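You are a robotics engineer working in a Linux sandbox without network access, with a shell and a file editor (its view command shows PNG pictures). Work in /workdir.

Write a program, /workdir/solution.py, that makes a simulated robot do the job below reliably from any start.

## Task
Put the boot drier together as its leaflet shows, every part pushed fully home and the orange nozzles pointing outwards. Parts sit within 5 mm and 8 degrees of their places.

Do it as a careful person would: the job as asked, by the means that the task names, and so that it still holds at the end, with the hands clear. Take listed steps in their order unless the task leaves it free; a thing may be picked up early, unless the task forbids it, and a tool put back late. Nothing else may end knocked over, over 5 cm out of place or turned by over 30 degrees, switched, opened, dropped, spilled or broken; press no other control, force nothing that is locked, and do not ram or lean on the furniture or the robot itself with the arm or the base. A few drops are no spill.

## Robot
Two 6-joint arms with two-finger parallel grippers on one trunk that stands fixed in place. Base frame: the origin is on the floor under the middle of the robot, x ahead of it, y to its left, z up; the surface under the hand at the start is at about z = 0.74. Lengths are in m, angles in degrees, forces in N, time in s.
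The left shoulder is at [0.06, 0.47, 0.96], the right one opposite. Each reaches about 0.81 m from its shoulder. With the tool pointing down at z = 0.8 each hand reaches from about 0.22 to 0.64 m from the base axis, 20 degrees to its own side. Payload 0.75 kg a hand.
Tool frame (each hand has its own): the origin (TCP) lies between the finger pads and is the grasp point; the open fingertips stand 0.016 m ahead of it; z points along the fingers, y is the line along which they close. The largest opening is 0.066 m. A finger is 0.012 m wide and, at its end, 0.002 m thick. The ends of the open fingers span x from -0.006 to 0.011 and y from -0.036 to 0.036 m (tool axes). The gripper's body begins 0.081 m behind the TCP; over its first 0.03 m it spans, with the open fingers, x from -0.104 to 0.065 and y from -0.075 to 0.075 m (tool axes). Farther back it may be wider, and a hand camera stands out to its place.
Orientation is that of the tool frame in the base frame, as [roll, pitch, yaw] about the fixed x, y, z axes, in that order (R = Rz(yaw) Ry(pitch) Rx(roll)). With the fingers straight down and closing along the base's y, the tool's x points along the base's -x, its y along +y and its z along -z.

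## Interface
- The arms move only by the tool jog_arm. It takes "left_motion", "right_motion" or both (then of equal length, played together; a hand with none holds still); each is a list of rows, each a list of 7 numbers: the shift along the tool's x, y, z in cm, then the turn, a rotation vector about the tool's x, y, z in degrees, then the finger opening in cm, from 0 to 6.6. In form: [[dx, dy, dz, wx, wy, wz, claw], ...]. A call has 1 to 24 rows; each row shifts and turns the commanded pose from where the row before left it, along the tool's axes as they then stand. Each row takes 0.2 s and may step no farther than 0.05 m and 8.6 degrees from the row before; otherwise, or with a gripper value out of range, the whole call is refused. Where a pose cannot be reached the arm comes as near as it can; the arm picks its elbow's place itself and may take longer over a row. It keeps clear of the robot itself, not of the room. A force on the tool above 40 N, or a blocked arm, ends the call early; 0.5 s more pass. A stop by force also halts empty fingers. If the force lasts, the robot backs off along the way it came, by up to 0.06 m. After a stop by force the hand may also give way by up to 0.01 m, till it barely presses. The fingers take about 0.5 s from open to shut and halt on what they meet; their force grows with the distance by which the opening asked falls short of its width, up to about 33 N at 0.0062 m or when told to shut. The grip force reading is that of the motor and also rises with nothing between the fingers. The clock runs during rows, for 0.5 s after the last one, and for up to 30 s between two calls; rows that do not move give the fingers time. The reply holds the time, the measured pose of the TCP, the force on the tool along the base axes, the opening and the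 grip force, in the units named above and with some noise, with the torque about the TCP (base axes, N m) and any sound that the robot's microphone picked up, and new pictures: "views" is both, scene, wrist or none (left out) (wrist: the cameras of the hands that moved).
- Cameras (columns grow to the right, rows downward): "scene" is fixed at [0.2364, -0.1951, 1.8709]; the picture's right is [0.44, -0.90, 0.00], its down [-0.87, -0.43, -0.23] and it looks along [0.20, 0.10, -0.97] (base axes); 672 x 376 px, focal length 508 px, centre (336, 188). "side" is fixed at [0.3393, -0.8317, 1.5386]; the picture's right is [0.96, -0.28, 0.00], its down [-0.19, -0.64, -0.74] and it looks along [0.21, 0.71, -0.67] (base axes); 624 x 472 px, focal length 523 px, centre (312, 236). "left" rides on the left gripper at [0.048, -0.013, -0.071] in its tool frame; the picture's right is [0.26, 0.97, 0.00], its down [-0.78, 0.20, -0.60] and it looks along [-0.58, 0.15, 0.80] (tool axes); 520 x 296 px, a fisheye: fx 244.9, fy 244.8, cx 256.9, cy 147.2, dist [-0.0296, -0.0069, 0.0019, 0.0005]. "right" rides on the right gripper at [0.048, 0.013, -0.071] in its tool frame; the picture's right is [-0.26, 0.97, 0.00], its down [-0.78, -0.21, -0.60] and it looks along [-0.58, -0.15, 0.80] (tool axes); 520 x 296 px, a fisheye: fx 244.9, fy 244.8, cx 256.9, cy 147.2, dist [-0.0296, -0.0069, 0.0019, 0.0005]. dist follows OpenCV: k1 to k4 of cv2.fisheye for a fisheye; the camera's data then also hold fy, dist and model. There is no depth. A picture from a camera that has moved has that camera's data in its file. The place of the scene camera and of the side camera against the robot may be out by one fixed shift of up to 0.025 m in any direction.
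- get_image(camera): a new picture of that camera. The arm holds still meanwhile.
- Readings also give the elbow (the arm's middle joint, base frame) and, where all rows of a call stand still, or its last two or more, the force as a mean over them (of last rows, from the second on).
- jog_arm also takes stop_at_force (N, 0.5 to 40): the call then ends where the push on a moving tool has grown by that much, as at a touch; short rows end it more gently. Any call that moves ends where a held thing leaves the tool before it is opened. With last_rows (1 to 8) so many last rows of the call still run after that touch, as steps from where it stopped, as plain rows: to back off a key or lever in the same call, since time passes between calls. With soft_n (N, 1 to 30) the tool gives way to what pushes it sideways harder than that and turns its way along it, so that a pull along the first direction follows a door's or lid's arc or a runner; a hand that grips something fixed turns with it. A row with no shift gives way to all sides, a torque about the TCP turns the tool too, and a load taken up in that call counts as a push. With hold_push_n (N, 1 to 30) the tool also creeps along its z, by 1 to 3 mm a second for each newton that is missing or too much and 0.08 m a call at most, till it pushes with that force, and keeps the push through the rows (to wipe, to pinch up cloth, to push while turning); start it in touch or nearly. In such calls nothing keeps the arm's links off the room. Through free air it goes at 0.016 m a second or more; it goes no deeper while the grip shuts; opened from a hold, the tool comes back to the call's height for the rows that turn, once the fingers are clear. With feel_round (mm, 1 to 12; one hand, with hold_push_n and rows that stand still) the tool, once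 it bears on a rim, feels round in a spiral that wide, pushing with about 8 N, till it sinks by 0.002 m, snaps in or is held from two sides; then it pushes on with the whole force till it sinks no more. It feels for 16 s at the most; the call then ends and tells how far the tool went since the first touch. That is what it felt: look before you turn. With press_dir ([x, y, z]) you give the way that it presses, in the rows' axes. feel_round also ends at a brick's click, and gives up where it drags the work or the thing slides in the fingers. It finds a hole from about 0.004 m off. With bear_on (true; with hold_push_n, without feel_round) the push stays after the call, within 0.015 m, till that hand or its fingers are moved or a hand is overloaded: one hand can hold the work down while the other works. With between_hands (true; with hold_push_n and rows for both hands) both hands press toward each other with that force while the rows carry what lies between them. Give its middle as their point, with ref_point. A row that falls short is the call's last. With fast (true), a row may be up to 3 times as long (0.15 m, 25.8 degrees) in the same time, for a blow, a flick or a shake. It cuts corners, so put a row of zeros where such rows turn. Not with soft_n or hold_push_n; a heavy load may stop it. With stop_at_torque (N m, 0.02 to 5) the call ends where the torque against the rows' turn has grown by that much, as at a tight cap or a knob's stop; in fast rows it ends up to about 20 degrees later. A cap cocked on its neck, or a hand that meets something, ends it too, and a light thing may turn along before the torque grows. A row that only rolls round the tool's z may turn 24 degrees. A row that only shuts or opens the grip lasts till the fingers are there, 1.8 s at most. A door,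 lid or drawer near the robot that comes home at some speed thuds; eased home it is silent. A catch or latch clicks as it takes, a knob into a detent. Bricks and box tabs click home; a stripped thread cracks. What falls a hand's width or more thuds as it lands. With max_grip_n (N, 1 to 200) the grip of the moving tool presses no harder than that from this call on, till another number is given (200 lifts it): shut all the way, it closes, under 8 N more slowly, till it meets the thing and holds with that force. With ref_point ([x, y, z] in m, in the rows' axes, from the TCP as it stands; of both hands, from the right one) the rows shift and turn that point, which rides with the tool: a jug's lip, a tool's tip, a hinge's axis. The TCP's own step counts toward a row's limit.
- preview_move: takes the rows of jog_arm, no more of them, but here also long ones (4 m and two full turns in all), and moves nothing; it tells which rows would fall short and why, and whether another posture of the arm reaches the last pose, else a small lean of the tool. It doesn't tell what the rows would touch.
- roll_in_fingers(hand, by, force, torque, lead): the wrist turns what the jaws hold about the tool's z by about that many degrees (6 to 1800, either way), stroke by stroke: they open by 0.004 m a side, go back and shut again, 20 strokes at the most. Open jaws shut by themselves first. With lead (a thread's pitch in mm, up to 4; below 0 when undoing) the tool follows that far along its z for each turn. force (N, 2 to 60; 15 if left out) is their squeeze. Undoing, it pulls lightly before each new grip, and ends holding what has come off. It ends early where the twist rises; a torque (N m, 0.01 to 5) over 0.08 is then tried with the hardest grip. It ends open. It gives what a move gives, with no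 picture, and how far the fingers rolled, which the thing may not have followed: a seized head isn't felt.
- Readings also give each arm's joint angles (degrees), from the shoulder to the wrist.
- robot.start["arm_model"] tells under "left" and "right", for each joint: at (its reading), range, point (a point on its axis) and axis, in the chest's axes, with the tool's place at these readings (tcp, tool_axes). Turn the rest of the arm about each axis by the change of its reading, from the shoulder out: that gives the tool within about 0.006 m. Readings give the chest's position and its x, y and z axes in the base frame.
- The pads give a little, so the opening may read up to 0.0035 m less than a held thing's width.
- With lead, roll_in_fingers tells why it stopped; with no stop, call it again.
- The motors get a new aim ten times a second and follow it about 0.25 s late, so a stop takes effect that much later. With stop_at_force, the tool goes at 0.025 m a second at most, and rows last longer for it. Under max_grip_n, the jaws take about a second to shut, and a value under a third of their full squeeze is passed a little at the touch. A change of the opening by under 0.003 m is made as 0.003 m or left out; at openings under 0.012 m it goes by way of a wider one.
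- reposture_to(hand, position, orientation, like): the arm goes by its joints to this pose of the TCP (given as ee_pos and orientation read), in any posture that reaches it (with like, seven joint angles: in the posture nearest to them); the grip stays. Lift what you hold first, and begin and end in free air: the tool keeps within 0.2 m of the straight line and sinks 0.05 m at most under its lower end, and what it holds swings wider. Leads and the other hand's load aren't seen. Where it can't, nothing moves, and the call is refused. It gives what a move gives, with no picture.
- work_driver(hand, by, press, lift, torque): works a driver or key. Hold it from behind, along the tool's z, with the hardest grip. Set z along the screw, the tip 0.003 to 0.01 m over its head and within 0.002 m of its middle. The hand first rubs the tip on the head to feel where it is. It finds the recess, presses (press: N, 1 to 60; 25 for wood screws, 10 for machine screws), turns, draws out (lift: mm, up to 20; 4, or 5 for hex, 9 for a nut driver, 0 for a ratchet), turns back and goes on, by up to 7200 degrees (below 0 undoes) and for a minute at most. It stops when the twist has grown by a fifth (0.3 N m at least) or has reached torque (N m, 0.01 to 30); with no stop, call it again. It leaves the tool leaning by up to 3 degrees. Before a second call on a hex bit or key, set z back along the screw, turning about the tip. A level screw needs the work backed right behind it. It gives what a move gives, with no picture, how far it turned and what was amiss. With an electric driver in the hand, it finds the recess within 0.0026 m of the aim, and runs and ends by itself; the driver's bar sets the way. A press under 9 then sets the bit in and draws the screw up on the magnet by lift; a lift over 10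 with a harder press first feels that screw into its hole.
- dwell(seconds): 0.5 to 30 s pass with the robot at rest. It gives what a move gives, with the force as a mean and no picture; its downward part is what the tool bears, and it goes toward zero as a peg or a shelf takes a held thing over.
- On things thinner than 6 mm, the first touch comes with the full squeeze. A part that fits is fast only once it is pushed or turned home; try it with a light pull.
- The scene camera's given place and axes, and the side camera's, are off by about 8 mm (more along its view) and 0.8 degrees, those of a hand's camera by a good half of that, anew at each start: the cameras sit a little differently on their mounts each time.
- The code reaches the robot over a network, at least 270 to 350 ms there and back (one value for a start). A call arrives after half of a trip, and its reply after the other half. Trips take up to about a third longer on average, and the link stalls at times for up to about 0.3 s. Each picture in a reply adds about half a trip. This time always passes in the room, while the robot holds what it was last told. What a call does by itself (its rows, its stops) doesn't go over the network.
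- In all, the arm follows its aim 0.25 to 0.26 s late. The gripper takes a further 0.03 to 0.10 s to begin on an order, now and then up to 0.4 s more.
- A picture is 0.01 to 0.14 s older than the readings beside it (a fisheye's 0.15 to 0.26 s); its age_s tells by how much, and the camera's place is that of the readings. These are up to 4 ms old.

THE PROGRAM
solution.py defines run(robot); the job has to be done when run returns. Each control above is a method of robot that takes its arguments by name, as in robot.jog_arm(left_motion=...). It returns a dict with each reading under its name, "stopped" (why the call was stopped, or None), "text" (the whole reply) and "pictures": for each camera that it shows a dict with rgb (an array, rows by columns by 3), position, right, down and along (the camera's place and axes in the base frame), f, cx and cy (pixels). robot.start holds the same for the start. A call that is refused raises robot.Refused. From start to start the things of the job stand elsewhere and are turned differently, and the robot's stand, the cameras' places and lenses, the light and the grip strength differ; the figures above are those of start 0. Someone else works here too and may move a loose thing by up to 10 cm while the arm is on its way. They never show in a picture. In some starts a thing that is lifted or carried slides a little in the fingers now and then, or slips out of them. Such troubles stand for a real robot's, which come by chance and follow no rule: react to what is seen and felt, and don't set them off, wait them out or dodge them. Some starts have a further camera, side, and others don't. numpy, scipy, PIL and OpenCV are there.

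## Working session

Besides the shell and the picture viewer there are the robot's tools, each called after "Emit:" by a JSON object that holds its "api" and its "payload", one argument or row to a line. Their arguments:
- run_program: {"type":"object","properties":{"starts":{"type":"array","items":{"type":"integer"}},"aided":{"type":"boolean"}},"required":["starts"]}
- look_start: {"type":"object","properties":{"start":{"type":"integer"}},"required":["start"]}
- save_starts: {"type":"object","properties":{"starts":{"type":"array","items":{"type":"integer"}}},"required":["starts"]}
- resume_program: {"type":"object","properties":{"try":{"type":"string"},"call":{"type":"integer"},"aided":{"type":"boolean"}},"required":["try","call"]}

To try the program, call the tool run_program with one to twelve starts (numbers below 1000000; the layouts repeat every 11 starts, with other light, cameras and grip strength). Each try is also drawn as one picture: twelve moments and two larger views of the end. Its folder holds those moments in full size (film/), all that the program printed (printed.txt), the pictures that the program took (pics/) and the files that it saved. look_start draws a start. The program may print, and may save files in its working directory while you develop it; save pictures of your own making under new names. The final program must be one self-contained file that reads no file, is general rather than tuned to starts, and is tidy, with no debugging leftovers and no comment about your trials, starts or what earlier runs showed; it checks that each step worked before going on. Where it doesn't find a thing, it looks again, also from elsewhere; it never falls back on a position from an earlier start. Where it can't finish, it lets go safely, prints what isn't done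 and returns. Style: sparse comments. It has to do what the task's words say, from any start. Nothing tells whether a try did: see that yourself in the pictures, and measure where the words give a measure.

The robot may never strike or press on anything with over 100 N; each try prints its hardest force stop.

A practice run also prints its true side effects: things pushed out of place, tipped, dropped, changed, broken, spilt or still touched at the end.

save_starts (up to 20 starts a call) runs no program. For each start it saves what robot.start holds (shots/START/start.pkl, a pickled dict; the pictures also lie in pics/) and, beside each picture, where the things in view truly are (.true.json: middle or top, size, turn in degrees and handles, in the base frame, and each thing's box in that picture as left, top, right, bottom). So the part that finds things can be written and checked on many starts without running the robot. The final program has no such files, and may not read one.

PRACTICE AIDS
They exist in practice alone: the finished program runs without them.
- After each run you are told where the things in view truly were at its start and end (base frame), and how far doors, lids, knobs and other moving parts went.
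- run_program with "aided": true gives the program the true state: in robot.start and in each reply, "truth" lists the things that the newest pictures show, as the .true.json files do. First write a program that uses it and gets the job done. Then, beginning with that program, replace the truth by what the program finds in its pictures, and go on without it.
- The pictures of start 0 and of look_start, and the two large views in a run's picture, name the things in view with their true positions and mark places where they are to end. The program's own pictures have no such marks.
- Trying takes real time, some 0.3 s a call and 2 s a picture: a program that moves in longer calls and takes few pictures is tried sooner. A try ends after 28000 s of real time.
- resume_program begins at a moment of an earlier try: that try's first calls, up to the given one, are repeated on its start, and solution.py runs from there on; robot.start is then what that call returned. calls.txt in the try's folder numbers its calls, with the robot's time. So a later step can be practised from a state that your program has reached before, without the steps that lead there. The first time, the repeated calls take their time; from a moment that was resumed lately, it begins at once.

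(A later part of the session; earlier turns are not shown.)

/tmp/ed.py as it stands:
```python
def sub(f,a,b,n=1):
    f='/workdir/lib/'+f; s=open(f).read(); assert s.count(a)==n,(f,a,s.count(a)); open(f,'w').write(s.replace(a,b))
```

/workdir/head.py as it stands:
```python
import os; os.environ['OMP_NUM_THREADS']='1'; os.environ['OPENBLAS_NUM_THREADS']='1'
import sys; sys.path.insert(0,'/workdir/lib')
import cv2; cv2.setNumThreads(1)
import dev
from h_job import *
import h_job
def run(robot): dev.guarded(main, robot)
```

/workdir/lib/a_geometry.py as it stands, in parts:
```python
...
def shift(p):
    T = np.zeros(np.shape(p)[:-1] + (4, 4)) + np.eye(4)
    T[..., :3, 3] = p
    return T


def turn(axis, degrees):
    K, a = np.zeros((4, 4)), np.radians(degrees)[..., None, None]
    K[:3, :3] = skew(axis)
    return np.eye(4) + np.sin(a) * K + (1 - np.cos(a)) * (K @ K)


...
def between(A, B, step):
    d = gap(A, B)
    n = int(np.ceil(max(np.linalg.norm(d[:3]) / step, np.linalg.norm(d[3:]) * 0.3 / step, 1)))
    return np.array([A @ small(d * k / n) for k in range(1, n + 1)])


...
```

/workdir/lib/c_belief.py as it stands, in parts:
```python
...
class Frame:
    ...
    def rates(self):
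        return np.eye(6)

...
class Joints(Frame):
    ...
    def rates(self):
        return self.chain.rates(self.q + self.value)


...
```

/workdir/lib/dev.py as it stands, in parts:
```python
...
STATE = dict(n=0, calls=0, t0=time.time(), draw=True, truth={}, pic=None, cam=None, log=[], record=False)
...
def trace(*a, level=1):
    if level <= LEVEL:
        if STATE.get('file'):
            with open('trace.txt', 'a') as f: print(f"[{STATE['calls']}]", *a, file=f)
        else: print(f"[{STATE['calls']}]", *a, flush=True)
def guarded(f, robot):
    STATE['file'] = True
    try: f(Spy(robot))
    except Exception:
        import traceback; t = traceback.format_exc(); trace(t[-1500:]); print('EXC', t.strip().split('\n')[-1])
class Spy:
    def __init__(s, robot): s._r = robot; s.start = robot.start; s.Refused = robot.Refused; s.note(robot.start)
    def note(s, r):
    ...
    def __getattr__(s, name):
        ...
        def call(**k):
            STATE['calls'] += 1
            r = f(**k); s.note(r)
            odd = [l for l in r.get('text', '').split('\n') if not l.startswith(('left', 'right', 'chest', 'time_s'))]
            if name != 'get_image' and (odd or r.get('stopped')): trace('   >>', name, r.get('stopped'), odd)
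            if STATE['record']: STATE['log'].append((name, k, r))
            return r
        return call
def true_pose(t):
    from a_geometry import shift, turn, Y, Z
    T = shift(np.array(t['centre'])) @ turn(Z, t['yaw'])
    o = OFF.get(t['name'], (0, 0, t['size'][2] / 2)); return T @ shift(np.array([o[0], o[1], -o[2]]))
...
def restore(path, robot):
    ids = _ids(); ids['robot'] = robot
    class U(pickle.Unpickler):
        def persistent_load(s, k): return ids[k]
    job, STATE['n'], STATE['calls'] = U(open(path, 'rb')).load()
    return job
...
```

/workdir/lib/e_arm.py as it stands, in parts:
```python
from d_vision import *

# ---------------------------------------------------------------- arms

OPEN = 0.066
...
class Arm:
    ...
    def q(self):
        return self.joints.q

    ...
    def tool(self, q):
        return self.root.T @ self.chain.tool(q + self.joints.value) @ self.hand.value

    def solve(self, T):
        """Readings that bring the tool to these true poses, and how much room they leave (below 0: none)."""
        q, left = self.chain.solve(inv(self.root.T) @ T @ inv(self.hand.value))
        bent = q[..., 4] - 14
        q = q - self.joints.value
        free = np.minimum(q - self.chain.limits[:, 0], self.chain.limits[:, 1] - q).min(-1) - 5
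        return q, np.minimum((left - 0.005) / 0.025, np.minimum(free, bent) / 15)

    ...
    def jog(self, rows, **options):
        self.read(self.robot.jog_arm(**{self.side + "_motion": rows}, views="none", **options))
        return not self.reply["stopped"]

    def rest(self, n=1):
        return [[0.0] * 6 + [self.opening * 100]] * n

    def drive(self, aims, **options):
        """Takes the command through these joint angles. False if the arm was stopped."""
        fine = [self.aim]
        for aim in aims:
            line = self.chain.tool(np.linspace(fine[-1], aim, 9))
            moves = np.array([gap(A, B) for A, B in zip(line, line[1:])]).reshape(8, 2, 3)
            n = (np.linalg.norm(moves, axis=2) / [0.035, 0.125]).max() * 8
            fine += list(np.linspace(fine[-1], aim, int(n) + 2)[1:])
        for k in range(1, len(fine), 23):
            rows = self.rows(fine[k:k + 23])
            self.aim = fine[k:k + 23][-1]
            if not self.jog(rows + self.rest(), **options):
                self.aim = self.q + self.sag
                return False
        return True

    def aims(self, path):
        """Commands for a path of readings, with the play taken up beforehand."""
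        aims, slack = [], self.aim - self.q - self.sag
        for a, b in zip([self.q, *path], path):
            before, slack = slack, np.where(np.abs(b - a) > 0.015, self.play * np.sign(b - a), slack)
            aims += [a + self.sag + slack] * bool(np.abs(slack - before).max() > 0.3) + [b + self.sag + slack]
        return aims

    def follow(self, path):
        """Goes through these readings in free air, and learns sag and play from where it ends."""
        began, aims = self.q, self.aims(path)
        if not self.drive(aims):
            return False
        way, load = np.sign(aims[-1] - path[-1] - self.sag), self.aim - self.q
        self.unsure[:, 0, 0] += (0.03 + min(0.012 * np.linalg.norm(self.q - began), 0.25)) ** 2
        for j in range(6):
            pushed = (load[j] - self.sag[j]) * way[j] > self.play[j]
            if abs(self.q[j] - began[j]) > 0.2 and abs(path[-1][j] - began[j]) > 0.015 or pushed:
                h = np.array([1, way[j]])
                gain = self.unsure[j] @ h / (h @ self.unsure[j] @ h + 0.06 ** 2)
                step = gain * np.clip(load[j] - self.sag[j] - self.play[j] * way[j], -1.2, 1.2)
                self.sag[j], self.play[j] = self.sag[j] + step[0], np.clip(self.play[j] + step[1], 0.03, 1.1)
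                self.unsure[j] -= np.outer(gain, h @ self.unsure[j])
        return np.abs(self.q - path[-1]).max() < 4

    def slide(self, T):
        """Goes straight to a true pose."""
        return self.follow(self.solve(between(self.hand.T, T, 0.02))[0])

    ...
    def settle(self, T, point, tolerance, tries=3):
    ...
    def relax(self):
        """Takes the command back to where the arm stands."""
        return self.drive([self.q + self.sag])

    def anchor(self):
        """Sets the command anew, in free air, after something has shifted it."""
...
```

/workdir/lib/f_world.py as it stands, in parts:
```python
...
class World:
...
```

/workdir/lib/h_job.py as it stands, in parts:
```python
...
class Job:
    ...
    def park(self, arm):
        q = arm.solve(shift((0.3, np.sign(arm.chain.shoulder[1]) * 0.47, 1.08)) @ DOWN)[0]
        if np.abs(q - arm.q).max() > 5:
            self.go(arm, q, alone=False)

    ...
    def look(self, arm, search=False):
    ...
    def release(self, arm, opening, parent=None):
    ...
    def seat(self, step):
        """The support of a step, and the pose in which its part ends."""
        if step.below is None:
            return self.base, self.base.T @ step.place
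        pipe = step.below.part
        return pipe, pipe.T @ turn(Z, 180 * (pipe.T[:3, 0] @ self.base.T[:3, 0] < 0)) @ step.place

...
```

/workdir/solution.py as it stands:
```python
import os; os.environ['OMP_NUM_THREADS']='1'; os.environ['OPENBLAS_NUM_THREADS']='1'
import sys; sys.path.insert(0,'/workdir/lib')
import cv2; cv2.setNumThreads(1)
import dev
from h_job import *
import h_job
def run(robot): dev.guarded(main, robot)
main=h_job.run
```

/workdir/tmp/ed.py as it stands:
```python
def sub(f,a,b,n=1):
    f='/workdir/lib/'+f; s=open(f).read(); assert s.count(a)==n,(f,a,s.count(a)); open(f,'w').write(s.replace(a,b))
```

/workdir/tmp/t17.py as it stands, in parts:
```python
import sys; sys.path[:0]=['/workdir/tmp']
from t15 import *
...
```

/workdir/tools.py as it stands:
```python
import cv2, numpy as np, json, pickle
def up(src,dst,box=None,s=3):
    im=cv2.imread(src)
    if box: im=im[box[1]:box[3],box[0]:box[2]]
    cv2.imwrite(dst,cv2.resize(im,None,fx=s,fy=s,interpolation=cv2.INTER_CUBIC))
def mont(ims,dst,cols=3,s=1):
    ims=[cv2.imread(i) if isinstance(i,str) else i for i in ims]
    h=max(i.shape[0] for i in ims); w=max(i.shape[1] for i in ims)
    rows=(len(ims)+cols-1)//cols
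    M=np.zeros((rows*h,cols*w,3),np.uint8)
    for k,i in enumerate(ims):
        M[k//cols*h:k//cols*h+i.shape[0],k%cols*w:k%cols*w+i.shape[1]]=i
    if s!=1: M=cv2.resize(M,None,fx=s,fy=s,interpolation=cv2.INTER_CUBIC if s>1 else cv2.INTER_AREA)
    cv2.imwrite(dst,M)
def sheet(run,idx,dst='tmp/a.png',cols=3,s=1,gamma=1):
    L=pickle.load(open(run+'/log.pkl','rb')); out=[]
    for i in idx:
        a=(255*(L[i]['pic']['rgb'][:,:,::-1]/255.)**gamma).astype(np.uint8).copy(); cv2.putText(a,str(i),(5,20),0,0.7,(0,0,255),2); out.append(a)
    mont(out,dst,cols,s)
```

```bash
cd /workdir; grep -v "track\|PARTS\|probe" runs/011_start22/trace.txt | cut -c1-190
```

```text
[0] fingers left 0.94
[1] fingers right 0.87
[21] base left [-0.06   0.3   -0.     0.001 -0.     0.141]
[21] haul left [-0.07  -0.043  0.076] [ 0.     0.342 -0.94 ] 3
[30] grasp miss [ 0.426 -0.179  2.553 -2.259 -3.245  3.809]
[31] gripped base 0.0352 0.0345 31.9
[33] hauled [ 10.051 -19.5     0.052  -3.889   4.307 -29.104] crept [-0.58   0.647  0.22  -1.79  10.626 -1.716] [14.1 -8.4 -0.5] 0.0352
[35] hauled [ 12.574 -20.529   0.238  -6.107   5.922 -90.015] crept [-3.106  0.647 -0.711 -3.921  7.676 15.938] [13.8 -2.4 -0.8] 0.0352
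[37] hauled [   4.141  -22.304    0.446   -5.933    5.747 -152.359] crept [-5.219  0.524 -1.768 -8.28   2.27  59.875] [15.6 -1.1  0.3] 0.0359
[39] hauled [   3.694  -21.203    0.471   -9.079    6.337 -155.373] crept [-5.231  0.499 -1.765 -9.175 -2.119 65.756] [11.   1.6  0.7] 0.0359
[43] base left [-0.064  0.169 -0.001  0.007 -0.003  0.228]
[43] haul left [0.065 0.04  0.074] [ 0.643  0.    -0.766] 3
[45]   again base 0.47
[48]   again base 0.1
[48] forget base [0.468 0.046 0.739]
[54] base left [-0.03   0.115  0.    -0.     0.     0.229]
[54] haul left [0.065 0.04  0.074] [ 0.643  0.    -0.766] 3
[62] grasp miss [-0.74   0.559 -0.569  6.682  6.154  2.485]
[63] gripped base 0.027 0.0265 32.0
[65] hauled [  3.721 -26.313   0.19   -0.847  -7.005 -54.306] crept [  1.615  -0.105  -2.052 -10.929 -18.393  -2.487] [ 14.5 -10.7  -5. ] 0.027
[67] hauled [  5.258 -14.009   0.089  -6.11  -11.166  17.115] crept [  1.891  -0.55   -0.549 -63.505 -15.163 -34.498] [14.  -4.3 -3.4] 0.0281
[69] hauled [  3.19  -16.478   0.185  -7.572 -12.288  97.916] crept [   1.267   -0.819   -0.272 -109.597   -8.59   -95.957] [13.6 -5.3 -4.5] 0.0296
[71] hauled [  3.647 -12.5     0.248  -8.654 -12.755 100.841] crept [   1.068   -0.684   -0.038 -105.01   -10.963  -99.095] [13.1 -8.3 -4.2] 0.0296
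[75] base left [-0.025  0.013 -0.     0.006  0.01  -0.115]
[75] haul left [-0.071 -0.04   0.076] [ 0.174  0.    -0.985] 1
[83] grasp miss [-0.557  0.759  0.656  7.52  -1.855  0.493]
[84] gripped base 0.027 0.0265 32.4
[86] hauled [17.904 -8.87   0.282 -2.664 -2.417 26.018] crept [ -2.79    0.282   2.4    -6.917  19.655 -36.474] [ 2.  14.6  2.6] 0.0278
[88] hauled [  6.738  -4.31    0.222  -1.357  -2.516 -42.04 ] crept [-4.549  0.101  3.606 -0.134 31.537  0.673] [ 0.9 18.   4.3] 0.0274
[92]   again paddle 0.5
[92] base left [-0.007  0.004 -0.     0.003 -0.001  0.041]
[92] FIT filter 3.2 right [ 0.64  -0.276  0.741] [ 0.    -0.342 -0.94 ] 0.0395
[99] grasp miss [ 0.576  1.472 -0.826 -2.655 -1.907  4.934]
[100] gripped filter 0.0107 0.0115 31.7
[108] hover [-0.099  0.026  1.594 -0.584 -3.551  9.824] [ 0.339  0.749  0.428 12.532  4.897  6.467]
[109] 37 [-0.4 -0.  36.3  1.1  3.7 -0.6] [-0.2  1.8  1.8] 0.0107 None []
[110] 34 [ 1.3 -0.1 34.5 -0.6 -2.9  5.2] [0.8 0.6 3. ] 0.0107 None []
[111] 31 [ 1.6 -0.1 32.4  1.1 -2.8  5.2] [-0.8  0.8  3.4] 0.0107 None []
[112] 28 [ 1.7 -0.  32.2 -0.4 -4.4  0.5] [ 0.3 -0.3  5.8] 0.0107 None []
[113] 25 [ 1.2 -0.1 31.3 -2.3 -1.2  2.7] [-2.4 -3.   6.4] 0.0107 None []
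[114] 22 [ 1.4 -0.3 31.2 -3.9 -2.9  1.5] [-1.7 -1.1 10.5] 0.0107 None []
[115] 19 [ 1.9 -1.  30.8 -7.3 -6.2  1. ] [-3.2 -2.3 12.5] 0.0107 None []
[116] 16 [ 1.9 -1.1 27.9 -9.  -4.5  0.2] [-0.9 -0.7  9.8] 0.0107 None []
[117] 13 [ 1.8 -1.1 26.7 -9.1 -4.5  0.1] [-2.4 -3.6 14.9] 0.0107 None []
[118] 10 [  2.1  -1.6  23.7 -10.8  -4.5   0. ] [-3.1 -4.1 15.9] 0.0107 None []
[119] 7 [ 1.9 -1.5 21.  -9.1 -2.8 -0.7] [-3.1 -4.1 16.4] 0.0107 None []
[120] 4 [ 2.  -1.7 18.6 -9.1 -2.8 -0.8] [-3.2 -4.5 18. ] 0.0107 None []
[121] 1 [ 1.9 -1.6 14.8 -9.2 -1.2  0.2] [-4.5 -5.4 16.5] 0.0107 None []
[122] -2 [  1.8  -1.5  12.6 -10.9  -4.4  -0.4] [-2.8 -4.2 16.2] 0.0107 None []
[123] -5 [  1.7  -1.6   9.4 -10.9  -6.    0. ] [-3.1 -3.1 17.1] 0.0107 None []
[124] -8 [ 1.2 -1.5  5.3 -9.3 -2.7  0.4] [-4.4 -7.9 15.5] 0.0107 None []
[125] -11 [ 1.  -1.2  0.3 -7.6  0.6 -0.9] [-4.8 -8.  15.4] 0.0107 None []
[126] -14 [ 1.1 -1.3 -2.  -9.4 -1.1  1.3] [-4.4 -3.5 16.8] 0.0107 None []
[127] -17 [  1.4  -1.5  -2.7 -11.1  -4.3   2.4] [ -6.7 -10.4  18.6] 0.0107 None []
[128] -20 [  1.3  -1.6  -2.7 -11.1  -4.3   2.5] [ -6.9 -10.3  20.9] 0.0107 None []
[133] seated [ 1.048 -0.188 -2.695  7.352  5.247  7.439]
[133] FIT long pipe 0.0 left [0.585 0.334 0.743] [-0.342  0.    -0.94 ] 0.062
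[143] grasp miss [ 0.653  0.211  0.183  1.623 -8.843  2.316]
[144] gripped long pipe 0.0329 0.034 31.6
[154] hover [-0.426 -0.512  0.469  7.989 -6.434  0.149] [0.822 0.88  0.576 7.095 7.136 5.108]
[155] 22 [ 0.2 -2.8 25.6 -3.4  6.1 -0.7] [-6.4 12.3 -2.5] 0.0329 None []
[156] 18 [-0.1 -3.3 21.  -5.1  7.4  2.9] [ 4.8 -8.8  6.1] 0.0329 None []
[157] 16 [-1.  -3.8 21.1 -6.8 10.8  3.8] [-2.2  6.4  1.1] 0.0329 None []
[158] 12 [-1.4 -3.  21.  -3.6 12.6  4.4] [0.2 0.3 2.9] 0.0329 None []
[159] 10 [-3.9 -3.5 20.6 -7.2 21.1  4.8] [ 4.  -8.7  9. ] 0.0329 None []
[160] 7 [-4.5 -3.6 20.6 -9.  26.2  6.2] [ 4.1 -7.8 10.2] 0.0329 None []
[161] 4 [ -5.1  -3.8  20.5 -10.7  29.5   7.3] [ 0.  -0.1  9.5] 0.0329 None []
[162] 1 [ -5.9  -4.2  20.7 -12.4  33.    6.5] [ 0.9 -0.5 11.7] 0.0329 None []
[163] -2 [ -8.2  -4.9  20.6 -14.3  41.6   7.9] [ 3.1 -5.2 13.9] 0.0329 None []
[164] -5 [ -9.6  -5.4  20.5 -16.   46.7   9.1] [-0.4 -1.7 13.7] 0.0329 None []
[165] -8 [-11.2  -5.8  20.5 -19.6  55.   11.5] [ 2.7 -5.1 17.2] 0.0329 None []
[166] -11 [-11.5  -5.8  20.5 -20.9  55.5   5.1] [ 1.2 -1.3 16.9] 0.0329 None []
[167] -14 [-13.8  -6.2  20.2 -21.1  62.5   5.6] [ 1.8 -2.5 18.8] 0.0329 None []
[168] -17 [-15.2  -6.6  20.4 -22.8  67.6   6.8] [ 2.4 -3.2 19.2] 0.0329 None []
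[173]   again long pipe 0.13
[173] seated [-10.168  -6.94   29.77  -22.635  11.981   1.496]
[173] FIT long pipe 0.0 left [0.587 0.244 0.743] [ 0.    -0.342 -0.94 ] 0.066
[181] grasp miss [-0.341  0.243  0.429  0.241 -2.813 -1.148]
[182] gripped long pipe 0.0411 0.042 31.7
[187]   again long pipe 0.17
[191]   again long pipe 0.12
[191] forget long pipe [ 0.351 -0.085  0.824]
[191] hover [ 1.251 -1.976 -1.866 -3.025  0.003  0.905] [ 0.574  1.122  0.686  9.802  5.795 12.774]
[195] hover [-0.416  0.364 -1.59   3.025  5.109  0.29 ] [ 0.559  1.094  0.624  9.876  5.653 12.94 ]
[196] 22 [ 0.2 -0.1 20.5  2.  -0.1  3.9] [-0.9  0.6  1.7] 0.0411 None []
[197] 18 [ 0.3 -0.3 19.   0.2  1.4  3.4] [-1.6  1.6  1.8] 0.0411 None []
[198] 16 [-0.9  1.  14.9 -2.   6.2  5.6] [-1.8  1.8  1.3] 0.0411 None []
[199] 12 [-0.5  0.7 12.4 -1.9  4.4  4.9] [ 6.5 -6.4  0.4] 0.0411 None []
[200] 10 [-0.5  0.8 10.4 -0.2  4.7  7.1] [ 7.1 -6.1  1.3] 0.0411 None []
[201] 7 [-0.8  0.8  8.3 -0.2  4.7  7.5] [ 5.7 -5.9  1.5] 0.0411 None []
[202] 4 [-0.4  0.8  4.1 -0.2  4.3  2.9] [-0.5  0.5  3.1] 0.0411 None []
[203] 1 [-0.8  0.8  2.2  1.5  4.6  5.1] [ 7.9 -7.8  2.9] 0.0411 None []
[204] -2 [-0.7  0.7  2.1  1.6  2.9  5.8] [ 2.4 -1.   9. ] 0.0411 None []
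[205] -5 [-0.3  0.6  2.   3.6 -0.3  7.1] [ 4.2 -3.9 13.1] 0.0411 None []
[206] -8 [ 0.2  0.9  2.   5.5 -1.8  7.7] [ 4.2 -1.4 15.1] 0.0411 None []
[207] -11 [ 0.6  0.9  1.9  4.  -5.5  7.1] [ 2.6 -1.1 16.8] 0.0411 None []
[208] -14 [ 0.8  1.   1.9  4.1 -7.3  5.9] [ 2.4  1.1 19.7] 0.0411 None []
[209] -17 [  1.3   0.9   1.8   4.3 -10.9   3.7] [ 0.6  2.4 23.7] 0.0411 None []
[214] seated [ 0.16  -0.209  2.374 -0.828 -2.653  8.032]
```

```bash
cd /workdir; grep -v "track\|probe" runs/011_start25/trace.txt | cut -c1-230 | head -40 | grep -v "^  "; sed -n 95,108p runs/011_start25/calls.txt | tr '\n' ';'
```

```text
[0] fingers left 0.86
[1] fingers right 0.88
[21] PARTS bas5(0.585,0.131,0.740,-90,0)e[2 4 0 y0 t0] noz5(0.553,-0.084,0.743,-91,0)e[1 2 -1 y1 t0] pad4(0.467,-0.099,0.743,89,0)e[2 3 -1 y1 t0] fil5(0.651,-0.157,0.741,88,0)e[2 2 -3 y0 t0] lon2(0.599,0.327,0.743,87,0)e[2 5 -1 y-
[21] base left [-0.151  0.284 -0.    -0.    -0.001  0.023]
[21] haul left [ 0.065 -0.04   0.074] [ 0.643  0.    -0.766] 3
[23]   again paddle 0.53
[29] grasp miss [ 0.172 -0.591 -0.009  0.341  5.575  7.739]
[30] gripped base 0.0272 0.0265 26.9
[32] hauled [ 11.302 -22.852   0.028   0.138  -0.031  12.2  ] crept [  0.286  -0.924  -0.264 -53.132  -6.055 -29.406] [18.1 -5.4 -0.1] 0.0277
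[34] hauled [  8.5   -20.258  -0.022   0.66    0.202  42.15 ] crept [  0.245  -1.416  -0.506 -95.065  -3.721 -70.541] [15.7  0.2 -0.4] 0.0287
[36]   again paddle 0.43
[36] hauled [ -3.687 -19.165  -0.209   1.424  -1.494 112.186] crept [  -1.993   -1.658    1.408 -140.382   -1.188 -119.313] [12.6  4.9  0.3] 0.0307
[38]   again paddle 0.4
[38] hauled [ -4.188 -17.292  -0.082  -1.139  -0.114  99.721] crept [  -2.197   -1.547    1.414 -128.698   -0.113 -110.848] [ 5.   8.2 -0.1] 0.0298
[42]   again paddle 0.42
[42] PARTS bas12(0.456,0.121,0.740,-96,0)e[1 6 0 y1 t0] noz9(0.553,-0.084,0.743,-91,0)e[1 2 -1 y1 t0] pad9(0.467,-0.099,0.742,89,0)e[2 3 -2 y1 t0] fil7(0.651,-0.156,0.741,89,0)e[2 3 -3 y1 t0] lon2(0.599,0.327,0.743,87,0)e[2 5 -1 y
[42] base left [-0.139  0.155  0.    -0.003  0.    -0.094]
[42] haul left [-0.069  0.04   0.076] [-0.174  0.    -0.985] 3
[51] grasp miss [ -1.213   1.054  -2.203 -10.619  -7.731  -6.209]
[52] gripped base 0.0272 0.0265 27.4
[54] hauled [  10.604  -30.731    0.018    0.138    4.57  -119.763] crept [  3.245  -0.755   4.621 -32.674   5.87   63.264] [15.9 -3.6  0. ] 0.0279
[56] hauled [ -10.224  -22.72    -0.23     0.875    7.698 -305.193] crept [  1.389  -1.245   6.266 -57.857  31.66  224.921] [14.5  4.4  0.1] 0.0309
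[60] PARTS bas17(0.369,0.110,0.740,-76,0)e[1 6 0 y-0 t0] noz12(0.552,-0.083,0.743,-91,0)e[0 3 -1 y1 t0] pad11(0.466,-0.099,0.743,88,0)e[1 3 -1 y0 t0] fil8(0.650,-0.156,0.741,89,0)e[1 3 -3 y1 t0] lon4(0.599,0.327,0.743,87,0)e[2 5 -
[60] base left [-0.126  0.068  0.    -0.    -0.008  0.257]
[60] haul left [0.067 0.04  0.076] [ 0.342  0.    -0.94 ] 2
[62]   again paddle 0.46
[66]   again paddle 0.42
[69] grasp miss [-0.4    0.466  0.132  0.4   -2.439  0.907]
[70] gripped base 0.0272 0.0265 27.6
[72]   again paddle 0.41
[72] hauled [  1.447 -17.553  -0.204   0.537  -4.638 -36.137] crept [  1.96   -0.321  -0.154 -13.68  -15.252   5.731] [13.  -8.2  0.4] 0.0272
[74] hauled [ 2.662 -9.713 -0.48  -0.391 -3.046 31.793] crept [  2.856  -0.589   0.484 -44.613  -0.196 -43.153] [13.4 -5.9 -0.6] 0.0279
[76] hauled [ 1.692 -6.021 -0.422 -1.079 -4.358 45.713] crept [  2.697  -0.624   0.595 -48.738  -0.775 -56.944] [14.1 -5.8  0. ] 0.0279
[80] PARTS bas23(0.304,0.106,0.740,-94,0)e[1 5 1 y0 t0] noz17(0.552,-0.083,0.743,-91,0)e[1 3 -2 y1 t0] pad15(0.466,-0.099,0.743,88,0)e[1 3 -1 y0 t0] fil9(0.650,-0.156,0.741,89,0)e[1 3 -3 y1 t0] lon4(0.599,0.327,0.743,87,0)e[2 5 -1
[80] base left [-0.121  0.004  0.    -0.001  0.005 -0.05 ]
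[80] haul left [-0.07  -0.036  0.075] [ 0.    -0.5   -0.866] 3
[89] grasp miss [ 2.261  0.079  1.185 -2.804 -4.015  0.603]
[90] gripped base 0.0351 0.0345 27.3
[92] hauled [ 16.615  -6.021  -0.238  -9.343   8.204 -28.07 ] crept [  1.135   0.496  -1.035  37.577 -17.792  -1.406] [-9.5 19.5  0.3] 0.0357
[93]    >> jog_arm stopped in row 5 (left hand): the force on the tool passed its limit at 40 N (the readings are from after the stop); the commanded pose is now the measured one ['stops so far: 1, the hardest at 40 N', 'stopped i
95 171.4 s jog_arm;96 173.2 s jog_arm;97 175.1 s jog_arm;98 175.5 s get_image;99 179.6 s jog_arm;100 180.0 s get_image;101 181.9 s jog_arm;102 184.0 s jog_arm;103 185.5 s jog_arm;104 185.9 s get_image;105 192.6 s jog_arm;106 195.5 s jog_arm;107 195.8 s get_image;108 203.0 s jog_arm;
```

```bash
cd /workdir; grep -v "track\|probe" runs/011_start25/trace.txt | cut -c1-400 | sed -n '/^\[93\]/,$p' | grep -v "^  " | cut -c1-330 | head -14; python -c "
from tools import mont
mont([f'runs/011_start25/dbg/{k:03d}.jpg' for k in (36,92,94,107)],'tmp/a.png',2,0.6)"
```

```text
[93]    >> jog_arm stopped in row 5 (left hand): the force on the tool passed its limit at 40 N (the readings are from after the stop); the commanded pose is now the measured one ['stops so far: 1, the hardest at 40 N', 'stopped in row 5 (left hand): the force on the tool passed its limit at 40 N (the readings are from after the
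[94] hauled [ 22.146 -14.571  -0.448 -14.065   4.493 -59.103] crept [  3.318   0.823  -2.958  63.626 -26.202   6.924] [  8.8 -13.4  -0.2] 0.0357
[95]    >> jog_arm None ['stops so far: 1, the hardest at 40 N']
[96]    >> jog_arm None ['stops so far: 1, the hardest at 40 N']
[97]    >> jog_arm None ['stops so far: 1, the hardest at 40 N']
[98] PARTS bas28(0.314,0.049,0.741,-89,1)e[1 6 1 y-0 t0] noz17(0.552,-0.083,0.743,-91,0)e[1 3 -2 y1 t0] pad15(0.466,-0.099,0.743,88,0)e[1 3 -1 y0 t0] fil9(0.650,-0.156,0.741,89,0)e[1 3 -3 y1 t0] lon4(0.599,0.327,0.743,87,0)e[2 5 -1 y-0 t0] lon1(0.604,0.417,0.743,87,0)e[2 5 -1 y-0 t0] sho2(0.509,0.332,0.743,87,0)e[2 6 -1 y-0 t0] 
[98] base left [-0.064  0.014  0.001  0.008 -0.003  0.029]
[98] haul left [-0.07   0.037  0.076] [ 0.     0.342 -0.94 ] 2
[99]    >> jog_arm None ['stops so far: 1, the hardest at 40 N']
[101]    >> jog_arm None ['stops so far: 1, the hardest at 40 N']
[102]    >> jog_arm None ['stops so far: 1, the hardest at 40 N']
[103]    >> jog_arm None ['stops so far: 1, the hardest at 40 N']
[104]   again base 0.17
[105]    >> jog_arm None ['stops so far: 1, the hardest at 40 N']
```

View /workdir/runs/011_start25/film.png

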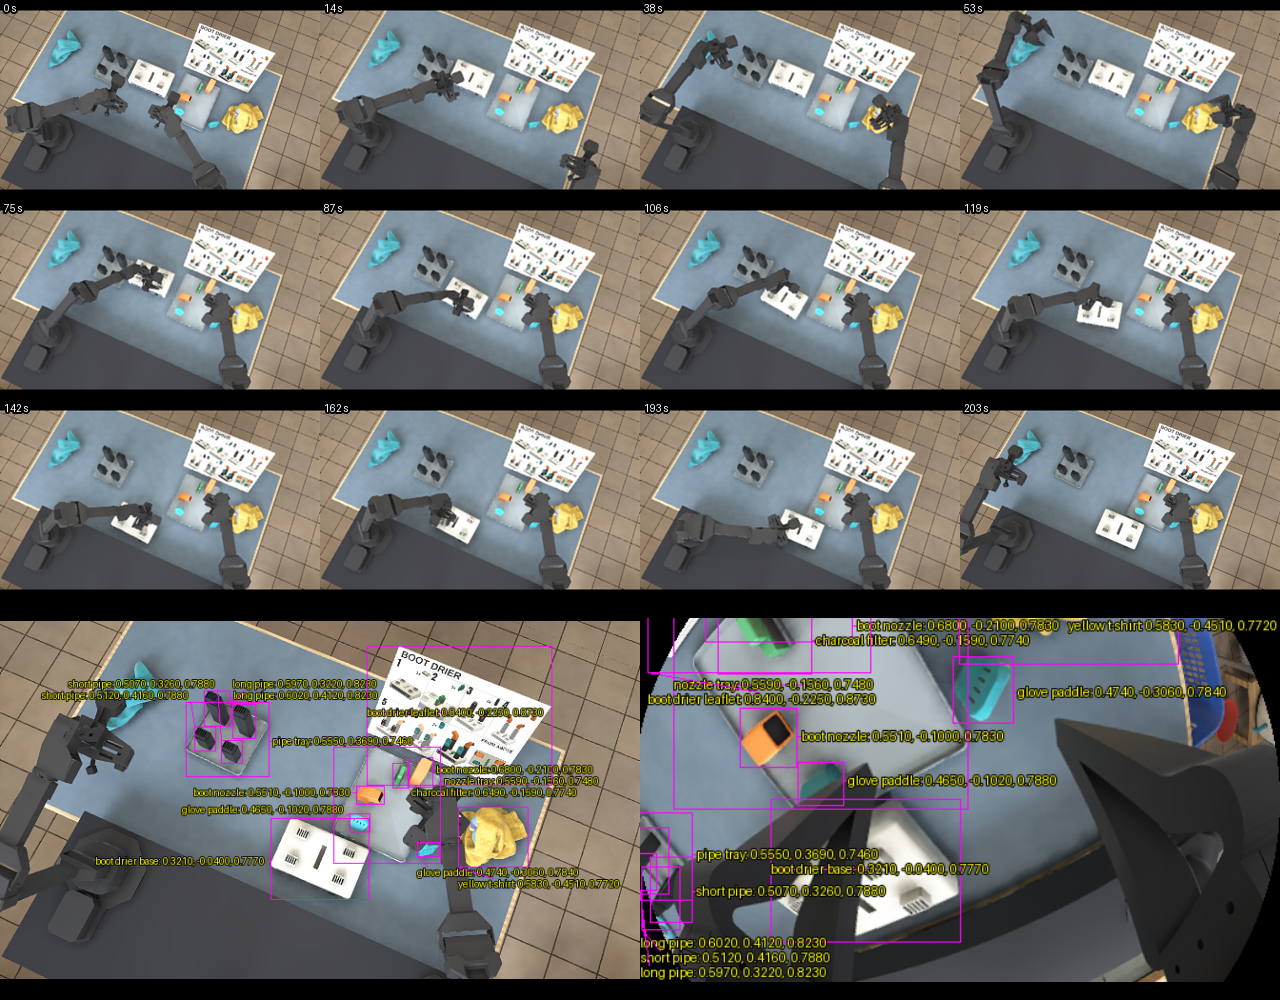

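```bash
cd /workdir; python - <<'E'
import sys; sys.path[:0]=['/workdir/tmp']
from ed import sub
sub('e_arm.py','''            if not self.jog(rows + self.rest(), **options):
''','''            moving = self.jog(rows + self.rest(), **options)
            record(self)  # dev
            if not moving:
''')
sub('e_arm.py','from d_vision import *\n','from d_vision import *\nfrom dev import trace, record  # dev\n')
sub('e_arm.py','''        return np.abs(self.q - path[-1]).max() < 4''','''        trace("off", self.q - path[-1], "q", self.q, self.reply[self.side + "_joint angles"], level=1 + (np.abs(self.q - path[-1]).max() < 1))  # dev
        return np.abs(self.q - path[-1]).max() < 4''')
sub('dev.py','''def true_pose(t):''','''def record(arm):
    STATE['log'].append((STATE['calls'], arm.side, arm.aim.copy(), arm.q.copy(), arm.force, np.array(arm.reply[arm.side + '_ft_torque']), arm.reply['stopped']))
def true_pose(t):''')
sub('dev.py','''print('EXC', t.strip().split('\\n')[-1])''','''print('EXC', t.strip().split('\\n')[-1])
    pickle.dump(STATE['log'], open('loads.pkl', 'wb'))''')
sub('dev.py',"'chest', 'time_s'))]","'chest', 'time_s', 'stop'))]")
E
ls runs/011_start22/ck; cat head.py - > solution.py <<'E'
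def main(robot):
    job=dev.restore('/workdir/runs/011_start22/ck/195.pkl',robot); arm=job.arms['left']; part=arm.held; step=job.steps[2]
    S=job.seat(step)[1]; S=S if S[:3,0]@part.T[:3,0]>0 else S@turn(Z,180)
    goal=lambda up: shift(Z*up)@S
    show=lambda *a: trace(*a,(gap(goal(0), part.T) * 1000).round(1), arm.force, arm.reply['left_ft_torque'], arm.width, [t['centre'] for t in dev.STATE['truth'] if 'long' in t['name']])
    arm.slide(goal(0.010)@inv(part.value)); show('in')
    for up in (0,-0.01,-0.02,-0.025,-0.03,-0.035):
        arm.drive(arm.solve(between(arm.tool(arm.aim-arm.sag),goal(up)@inv(part.value),0.004))[0]+arm.sag); show(up)
        if arm.reply['stopped']: break
    job.look(arm); show('look'); arm.relax(); show('relaxed')
    arm.jog(arm.rest(15),hold_push_n=30,press_dir=(-Z@arm.hand.T[:3,:3]).tolist()); show('pushed'); trace(arm.reply['text'][:200])
    arm.jog(arm.rest(3)); show('after'); job.look(arm); show('look')
    job.release(arm,OPEN,job.base); arm.anchor()
    rng=np.random.default_rng(0)
    for h,arm in job.arms.items():
        job.park(arm); q0=arm.q
        for k in range(14): arm.drive([q0+rng.uniform(-1,1,6)*[25,10,15,30,25,40]+[0,3,-12,0,-10,0]])
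        job.park(arm)
E
```

```text
108.pkl
154.pkl
195.pkl
21.pkl
92.pkl
```

Emit:
{"api": "resume_program", "payload": {
  "try": "011_start22",
  "call": 195,
  "aided": true
}}

```text
start 22: the program ran to its end; ended at 377 s after 14 calls; force stops 1, the hardest at 40 N; side effects: none; picture: runs/012_start22/film.png
truly, at the start (base frame, m): boot drier base middle [0.587, 0.042, 0.777], turned -83.0 degrees; long pipe middle [0.582, 0.335, 0.823], turned -89.0 degrees; short pipe middle [0.492, 0.334, 0.788], turned -89.0 degrees; boot nozzle middle [0.526, -0.228, 0.783], turned -84.0 degrees; glove paddle middle [0.442, -0.241, 0.788], turned -84.0 degrees; long pipe middle [0.583, 0.245, 0.823], turned -89.0 degrees; short pipe middle [0.493, 0.244, 0.788], turned -89.0 degrees; boot nozzle middle [0.537, -0.333, 0.783], turned -84.0 degrees; glove paddle middle [0.467, -0.325, 0.788], turned -45.0 degrees; charcoal filter middle [0.631, -0.273, 0.774], turned -84.0 degrees; nozzle tray middle [0.542, -0.283, 0.748], turned -84.0 degrees; pipe tray middle [0.538, 0.289, 0.746], turned -89.0 degrees
truly, at the end (base frame, m): boot drier base middle [0.293, -0.002, 0.777], turned -89.0 degrees; long pipe middle [0.47, -0.112, 0.761], turned -123.0 degrees; short pipe middle [0.492, 0.334, 0.788], turned -89.0 degrees; boot nozzle middle [0.534, -0.259, 0.768], turned -88.0 degrees; glove paddle middle [0.442, -0.241, 0.788], turned -84.0 degrees; long pipe middle [0.479, 0.004, 0.762], turned -165.0 degrees; short pipe middle [0.493, 0.244, 0.788], turned -89.0 degrees; boot nozzle middle [0.538, -0.341, 0.783], turned -92.0 degrees; glove paddle middle [0.467, -0.325, 0.788], turned -45.0 degrees; charcoal filter middle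 [0.297, -0.001, 0.79], turned -89.0 degrees; pipe tray middle [0.538, 0.289, 0.746], turned -89.0 degrees; nozzle tray middle [0.542, -0.283, 0.748], turned -84.0 degrees; yellow t-shirt middle [0.583, -0.551, 0.772], its own corners (two of the hem, then the upper outer ends) [[0.504, -0.555, 0.741], [0.576, -0.547, 0.741], [0.632, -0.649, 0.741], [0.528, -0.474, 0.741]], the middle of its top edge [0.667, -0.573, 0.745], 21% lying open
EXC h_job.Trouble: the left arm was stopped: None
```

```bash
cd /workdir; grep -v "track\|probe\|^  " runs/012_start22/trace.txt | cut -c1-330; sed -n '193,$p' runs/012_start22/calls.txt | tr '\n' ';'
```

```text
[196] in [ 2.1  1.4 20.2  7.9 -9.9  5.8] [ 0.   1.4 12.1] [0.6, 0.05, 0.14] 0.0411 [[0.47, -0.112, 0.761], [0.336, 0.067, 0.894]]
[197] 0 [  6.2   1.5  19.1   8.9 -25.1   7.5] [ 2.3 -2.6 22. ] [0.94, 0.37, 0.08] 0.0411 [[0.47, -0.112, 0.761], [0.336, 0.066, 0.894]]
[198] -0.01 [ 12.9   2.5  17.2  17.1 -48.6   5.3] [ 4.1 -5.  26.6] [0.97, 0.33, 0.17] 0.0418 [[0.47, -0.112, 0.761], [0.336, 0.063, 0.893]]
[199] -0.02 [ 18.4   3.4  15.5  26.7 -65.    5.8] [ 4.1 -6.2 34.9] [1.21, 0.37, 0.08] 0.0429 [[0.47, -0.112, 0.761], [0.336, 0.06, 0.892]]
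[200] -0.025 [ 20.5   3.9  14.9  30.5 -71.5   6.3] [ 5.1 -8.6 37.2] [1.28, 0.31, 0.09] 0.0433 [[0.47, -0.112, 0.761], [0.336, 0.06, 0.892]]
[201]    >> jog_arm stopped in row 2 (left hand): the force on the tool passed its limit at 40 N (the readings are from after the stop); the commanded pose is now the measured one []
[201] -0.03 [ 20.1   3.6  15.   30.5 -71.5   6.4] [-2.7  2.8  0.3] [0.16, -0.09, 0.04] 0.0429 [[0.47, -0.112, 0.761], [0.336, 0.059, 0.893]]
[202]   again long pipe 0.25
[202] look [ 20.3   3.7  14.9  29.4 -73.1   6.7] [-2.7  2.8  0.3] [0.16, -0.09, 0.04] 0.0429 [[0.47, -0.112, 0.761], [0.336, 0.059, 0.893]]
[203] relaxed [ 19.9   3.7  15.2  30.  -70.7   6.1] [ 0.1 -0.8  2.1] [0.27, -0.02, 0.01] 0.0429 [[0.47, -0.112, 0.761], [0.336, 0.059, 0.893]]
[204] pushed [  30.6    9.4   15.1   48.5 -116.7   24.7] [ 2.3 -0.6 31.8] [1.63, 0.54, 0.09] 0.0437 [[0.47, -0.112, 0.761], [0.338, 0.053, 0.893]]
[204] time_s: 369.0
left_ee_pos: [0.3401, 0.0458, 0.9332]
left_orientation: [174.1, 13.0, 3.0]
left_contact_force: [2.3, -0.6, 31.8]
left_mean force: [1.7, -0.92, 25.79]
left_ft_torque: [1.63, 0.54, 0.09]
l
[205] after [  30.8    9.7   15.1   50.3 -116.6   24.6] [ 2.7 -0.3 32.4] [1.61, 0.5, 0.11] 0.0437 [[0.47, -0.112, 0.761], [0.339, 0.053, 0.893]]
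[206]   again long pipe 0.19
[206] look [  31.2    9.8   15.1   48.8 -118.9   23.9] [ 2.7 -0.3 32.4] [1.61, 0.5, 0.11] 0.0437 [[0.47, -0.112, 0.761], [0.339, 0.053, 0.893]]
[209] off [ 0.193  1.285  4.806  0.064 -5.532 -1.581] q [  49.053   36.481   63.591   14.365   82.902 -128.962] [49.0, 36.5, 0.0, 63.6, 14.3, 82.9, -129.0]
[209] Traceback (most recent call last):
h_job.Trouble: the left arm was stopped: None

193 351.3 s jog_arm;194 352.6 s jog_arm;195 353.1 s get_image;196 354.9 s jog_arm;197 356.6 s jog_arm;198 358.3 s jog_arm;199 360.0 s jog_arm;200 361.6 s jog_arm;201 362.8 s jog_arm;202 363.2 s get_image;203 365.1 s jog_arm;204 369.0 s jog_arm;205 370.5 s jog_arm;206 371.0 s get_image;207 372.8 s jog_arm;208 374.5 s jog_arm;209 376.5 s jog_arm;
```

```bash
cd /workdir; cat > tmp/t18.py <<'E'
import sys,pickle; sys.path[:0]=['/workdir/lib']
from h_job import *
D=pickle.load(open('/workdir/runs/008_start11/log.pkl','rb'))
class F: start=D['start']
W=World(F)
for n,h,aim,q,f,m,st in pickle.load(open(sys.argv[1]+'/loads.pkl','rb')):
    c=W.arms[h].chain; T=c.tool(q); J=c.rates(q)*57.296; R=T[:3,:3]
    tau=J.T@np.r_[f@R,m@R]
    print(n,h[0],(aim-q).round(2),tau.round(2),st and 'STOP')
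E
python tmp/t18.py runs/012_start22
```

```text
196 l [-0.1   0.06  0.62  0.37 -0.83 -0.72] [-0.53 -5.44 -2.48 -0.    1.05  0.29] None
197 l [ 0.09  0.52  1.46 -0.25 -1.59 -1.  ] [-0.31 -9.99 -5.75  0.63  0.88  0.33] None
198 l [-0.01  1.25  1.77 -0.7  -1.33 -0.81] [ -0.49 -12.42  -7.8    0.87   0.28   0.42] None
199 l [-0.21  1.96  2.19 -0.89 -1.33 -1.  ] [ -0.08 -16.46 -10.21   1.28   0.4    0.39] None
200 l [-0.28  2.32  2.43 -0.97 -1.48 -1.11] [  0.15 -17.7  -11.48   1.46  -0.09   0.41] None
201 l [-0.27  2.72  2.71 -0.96 -2.14 -1.29] [ 0.32  0.02  0.9  -0.1   0.83  0.07] STOP
203 l [ 0.01 -0.84  0.15  0.46 -0.58 -0.42] [ 0.17 -0.87 -0.55 -0.    0.09  0.07] None
207 l [ 0.44  0.1  -1.92 -0.56  3.59  0.32] [ -0.79 -13.92  -8.15   0.84   0.75   0.48] None
209 l [-0.29 -2.76 -5.12  0.18  5.3   1.45] [ 0.1   2.45  1.27 -0.15 -0.18 -0.11] None
```

```bash
cd /workdir; cat head.py - > solution.py <<'E'
def main(robot):
    job=dev.restore('/workdir/runs/011_start22/ck/195.pkl',robot); arm=job.arms['left']; part=arm.held; step=job.steps[2]
    S=job.seat(step)[1]; S=S if S[:3,0]@part.T[:3,0]>0 else S@turn(Z,180)
    goal=lambda up,x=0,y=0: S@shift((x/1000,y/1000,up))
    at=lambda: (gap(goal(0), part.T) * 1000).round(1)
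    tol=np.array([0.4, 0.4, 1.5, 10, 10, 10]) / 1000
    arm.anchor()
    for x,y in [(0,0),(1,0),(2,0),(3,0),(-1,0),(-2,0),(-3,0),(0,1),(0,2),(0,3),(0,-1),(0,-2),(0,-3),(0,0)]:
        arm.slide(goal(0.034,x,y)@inv(part.value))
        T=goal(0.0235,x,y); arm.slide(T@inv(part.value)); a0=at(); arm.settle(T@inv(part.value),T[:3,3],tol,4); a=at()
        arm.drive(arm.aims(arm.solve(between(arm.hand.T,goal(0.013,x,y)@inv(part.value),0.003))[0]))
        trace((x,y),a0[:3],a[:3],'->',at(),arm.force)
        arm.drive(arm.aims(arm.solve(between(arm.hand.T,goal(0.028,x,y)@inv(part.value),0.003))[0]))
    job.look(arm); trace(at(), gap(S,job.seat(step)[1])*1000); trace(arm.sag,arm.play)
    for x,y in [(2.5,0),(-2.5,0),(0,2.5),(0,-2.5)]:
        T=goal(0.0235,x,y); arm.slide(T@inv(part.value)); arm.settle(T@inv(part.value),T[:3,3],tol,4); a=at()
        arm.jog(arm.rest(2),hold_push_n=8,feel_round=4,press_dir=(-Z@arm.hand.T[:3,:3]).tolist())
        trace('feel',(x,y),a[:3],'->',at(),arm.force,arm.reply['time_s'])
        arm.jog([[*(np.r_[0,0,1.0]@arm.hand.T[:3,:3]).tolist(),0,0,0,0]]*4); trace(at()); arm.anchor(); job.look(arm); trace(at())
E
```

```text
(no output)
```

Emit:
{"api": "resume_program", "payload": {
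  "try": "011_start22",
  "call": 195
}}

```text
start 22: the program ran to its end; ended at 614 s after 135 calls; force stops 0; side effects: boots long1 is still touched; picture: runs/013_start22/film.png
truly, at the start (base frame, m): boot drier base middle [0.587, 0.042, 0.777], turned -83.0 degrees; long pipe middle [0.582, 0.335, 0.823], turned -89.0 degrees; short pipe middle [0.492, 0.334, 0.788], turned -89.0 degrees; boot nozzle middle [0.526, -0.228, 0.783], turned -84.0 degrees; glove paddle middle [0.442, -0.241, 0.788], turned -84.0 degrees; long pipe middle [0.583, 0.245, 0.823], turned -89.0 degrees; short pipe middle [0.493, 0.244, 0.788], turned -89.0 degrees; boot nozzle middle [0.537, -0.333, 0.783], turned -84.0 degrees; glove paddle middle [0.467, -0.325, 0.788], turned -45.0 degrees; charcoal filter middle [0.631, -0.273, 0.774], turned -84.0 degrees; nozzle tray middle [0.542, -0.283, 0.748], turned -84.0 degrees; pipe tray middle [0.538, 0.289, 0.746], turned -89.0 degrees
truly, at the end (base frame, m): boot drier base middle [0.293, -0.002, 0.777], turned -89.0 degrees; long pipe middle [0.47, -0.112, 0.761], turned -123.0 degrees; short pipe middle [0.492, 0.334, 0.788], turned -89.0 degrees; boot nozzle middle [0.534, -0.259, 0.768], turned -88.0 degrees; glove paddle middle [0.442, -0.241, 0.788], turned -84.0 degrees; long pipe middle [0.331, 0.072, 0.897], turned 90.0 degrees; short pipe middle [0.493, 0.244, 0.788], turned -89.0 degrees; boot nozzle middle [0.538, -0.341, 0.783], turned -92.0 degrees; glove paddle middle [0.467, -0.325, 0.788], turned -45.0 degrees; charcoal filter middle [0.297, -0.001, 0.79], turned -89.0 degrees; pipe tray middle [0.538, 0.289, 0.746], turned -89.0 degrees; yellow t-shirt middle [0.583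, -0.551, 0.772], its own corners (two of the hem, then the upper outer ends) [[0.504, -0.555, 0.741], [0.576, -0.547, 0.741], [0.632, -0.649, 0.741], [0.528, -0.474, 0.741]], the middle of its top edge [0.667, -0.573, 0.745], 21% lying open
```

```bash
cd /workdir; grep -v "^  " runs/013_start22/trace.txt | cut -c1-260
```

```text
[203] (0, 0) [ 0.6 -0.1 24.5] [-0.6 -0.6 21.8] -> [-0.6  1.1 14.1 -3.5  1.9 -1.9] [ 0.8 -1.1  2.2]
[208] (1, 0) [-0.3 -1.7 21.6] [ 1.   0.1 23.9] -> [ 3.3  1.1 20.4  4.1 -7.6  0.1] [ 5.1 -5.7 11.7]
[216] (2, 0) [ 3.2  0.1 22.3] [ 2.4 -0.4 21.9] -> [ 3.3  0.5 20.1  5.7 -5.9  1.2] [ 4.3 -5.2 12.4]
[219] off [-0.014 -0.015 -1.029 -0.233  0.674  0.066] q [  51.293   37.413   56.778   11.676   95.305 -124.837] [51.3, 37.4, 0.0, 56.7, 11.7, 95.3, -124.9]
[224] (3, 0) [ 3.9  2.6 28.5] [ 3.8 -1.  23.2] -> [ 3.1 -1.5 20.1 -1.6 -3.2  1.3] [ 3.6 -4.4 14.8]
[232] (-1, 0) [-0.8  0.1 25.6] [-1.3 -1.4 25. ] -> [-0.8 -0.3 13.2  6.9 -1.1  4.6] [ 1.4 -2.5  2.5]
[237] (-2, 0) [-1.6  1.6 24.5] [-2.2 -0.  22.4] -> [-0.9 -1.  12.1  0.1 -5.8  0.4] [ 2.2 -3.9  2.1]
[245] (-3, 0) [-3.   0.4 25.1] [-4.1 -1.2 20.7] -> [-3.8 -1.3 20.  -7.1 -3.1  4.8] [ 4.6 -2.9 12.3]
[250] (0, 1) [ 0.7  2.4 24.6] [-0.1  1.3 22.5] -> [ 1.2  2.7 20.1  3.4 -1.9  3.9] [ 4.7 -4.5 13.1]
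[258] (0, 2) [ 0.6  2.4 21.7] [-0.2  1.5 23.5] -> [-0.5 -0.1 14.  -9.2  1.6 -0.5] [-1.6  1.5  1.5]
[265] (0, 3) [ 1.2  4.8 22.9] [-0.   3.3 22.5] -> [-0.1  3.7 19.9 -1.6 -6.2  6.7] [ 4.4 -3.8 13. ]
[270] (0, -1) [ 0.3  0.3 24.4] [-0.1 -0.9 22.5] -> [ 0.2 -0.1 13.6  3.1  1.1 -1. ] [0.8 0.2 3. ]
[278] (0, -2) [-2.4 -4.6 20.2] [-0.8 -1.1 23. ] -> [ 0.2 -0.1 18.   5.2 -3.8  0.1] [ 7.4 -7.5  5.2]
[286] (0, -3) [ 1.4 -2.6 26.8] [-0.6 -3.4 23.9] -> [ 0.5 -3.7 20.   1.8 -5.3  4. ] [ 3.4 -2.7 11.7]
[294] (0, 0) [ 0.4 -0.4 24.8] [-0.5  0.2 20.9] -> [  2.4   2.1  19.9   5.6 -10.5   5.2] [ 8.5 -7.7  6.1]
[296] track [('long ', 0.94, 58), ('filte', 0.76, 25), ('base', 0.95, 167)] 0.9
[296] [-0.  -0.2 25.2 -3.2  1.5  4.3] [-0.009 -0.027 -0.003  0.106 -0.12  -0.024]
[296] [ 0.131 -0.85  -1.369  0.312  0.186  0.025] [0.19  0.745 0.378 0.133 0.109 0.249]
[301]    >> jog_arm None ['the left tool went since the first touch: [0.0017, 0.0003, -0.0004]']
[301] feel (2.5, 0) [ 2.8 -0.4 22.4] -> [  6.3   2.5  19.9  -0.7 -15.4 -36. ] [-4.2  4.3  9.4] 538.2
[302] [  0.5   6.5  47.9   2.3   3.5 -35.8]
[304] track [('long ', 0.59, 97), ('filte', 0.78, 22), ('base', 0.95, 151)] 16.9
[304] [  1.1   1.9  52.6 -41.4   4.3 -34.2]
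[305] off [ 0.013  0.612 -1.064  0.206  0.589 -0.072] q [  51.651   35.267   61.326   10.346   91.489 -125.581] [51.7, 35.3, 0.0, 61.2, 10.3, 91.5, -125.7]
[309]    >> jog_arm stopped in row 2 (left hand): it sank and bears again, or is held from two sides; the commanded pose is now the measured one ['the left tool went since the first touch: [-0.0045, 0.0007, -0.0178]']
[309] feel (-2.5, 0) [-2.8  0.4 24.9] -> [  0.7  -2.3   3.5  21.  -23.9  -1.8] [ 6.1 -6.2  4.5] 556.2
[310] [ -2.8  -6.5  30.5   7.9 -11.3  -8.8]
[312] track [('long ', 0.89, 78), ('filte', 0.77, 27), ('base', 0.96, 164)] 4.0
[312] [-3.2 -4.2 31.1 23.9 -5.4 -9. ]
[318]    >> jog_arm stopped in row 2 (left hand): it sank and bears again, or is held from two sides; the commanded pose is now the measured one ['the left tool went since the first touch: [-0.0071, -0.0027, -0.0175]']
[318] feel (0, 2.5) [ 0.2  2.1 25.1] -> [  0.9  -0.5   3.1  13.3  34.7 -15.2] [ 4.7 -5.9  0.6] 579.4
[319] [ -3.9  -6.1  31.5  -4.7  48.2 -25.6]
[321] track [('long ', 0.9, 37), ('filte', 0.78, 27), ('base', 0.95, 165)] 1.9
[321] [ -3.   -3.2  31.9   8.9  46.5 -21.4]
[327]    >> jog_arm None ['the left tool went since the first touch: [0.0, -0.0003, -0.0004]']
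[327] feel (0, -2.5) [ 0.1 -2.7 23. ] -> [  2.2   1.6   2.5  15.  -25.3  20.1] [ 2.1 -1.  10.4] 610.2
[328] [-3.2 -5.  23.  -4.1 -0.5 -2.9]
[330] track [('long ', 0.8, 41), ('filte', 0.78, 28), ('base', 0.95, 201)] 1.5
[330] [ -3.3  -6.1  23.3 -14.7  -0.2  -1.4]
```

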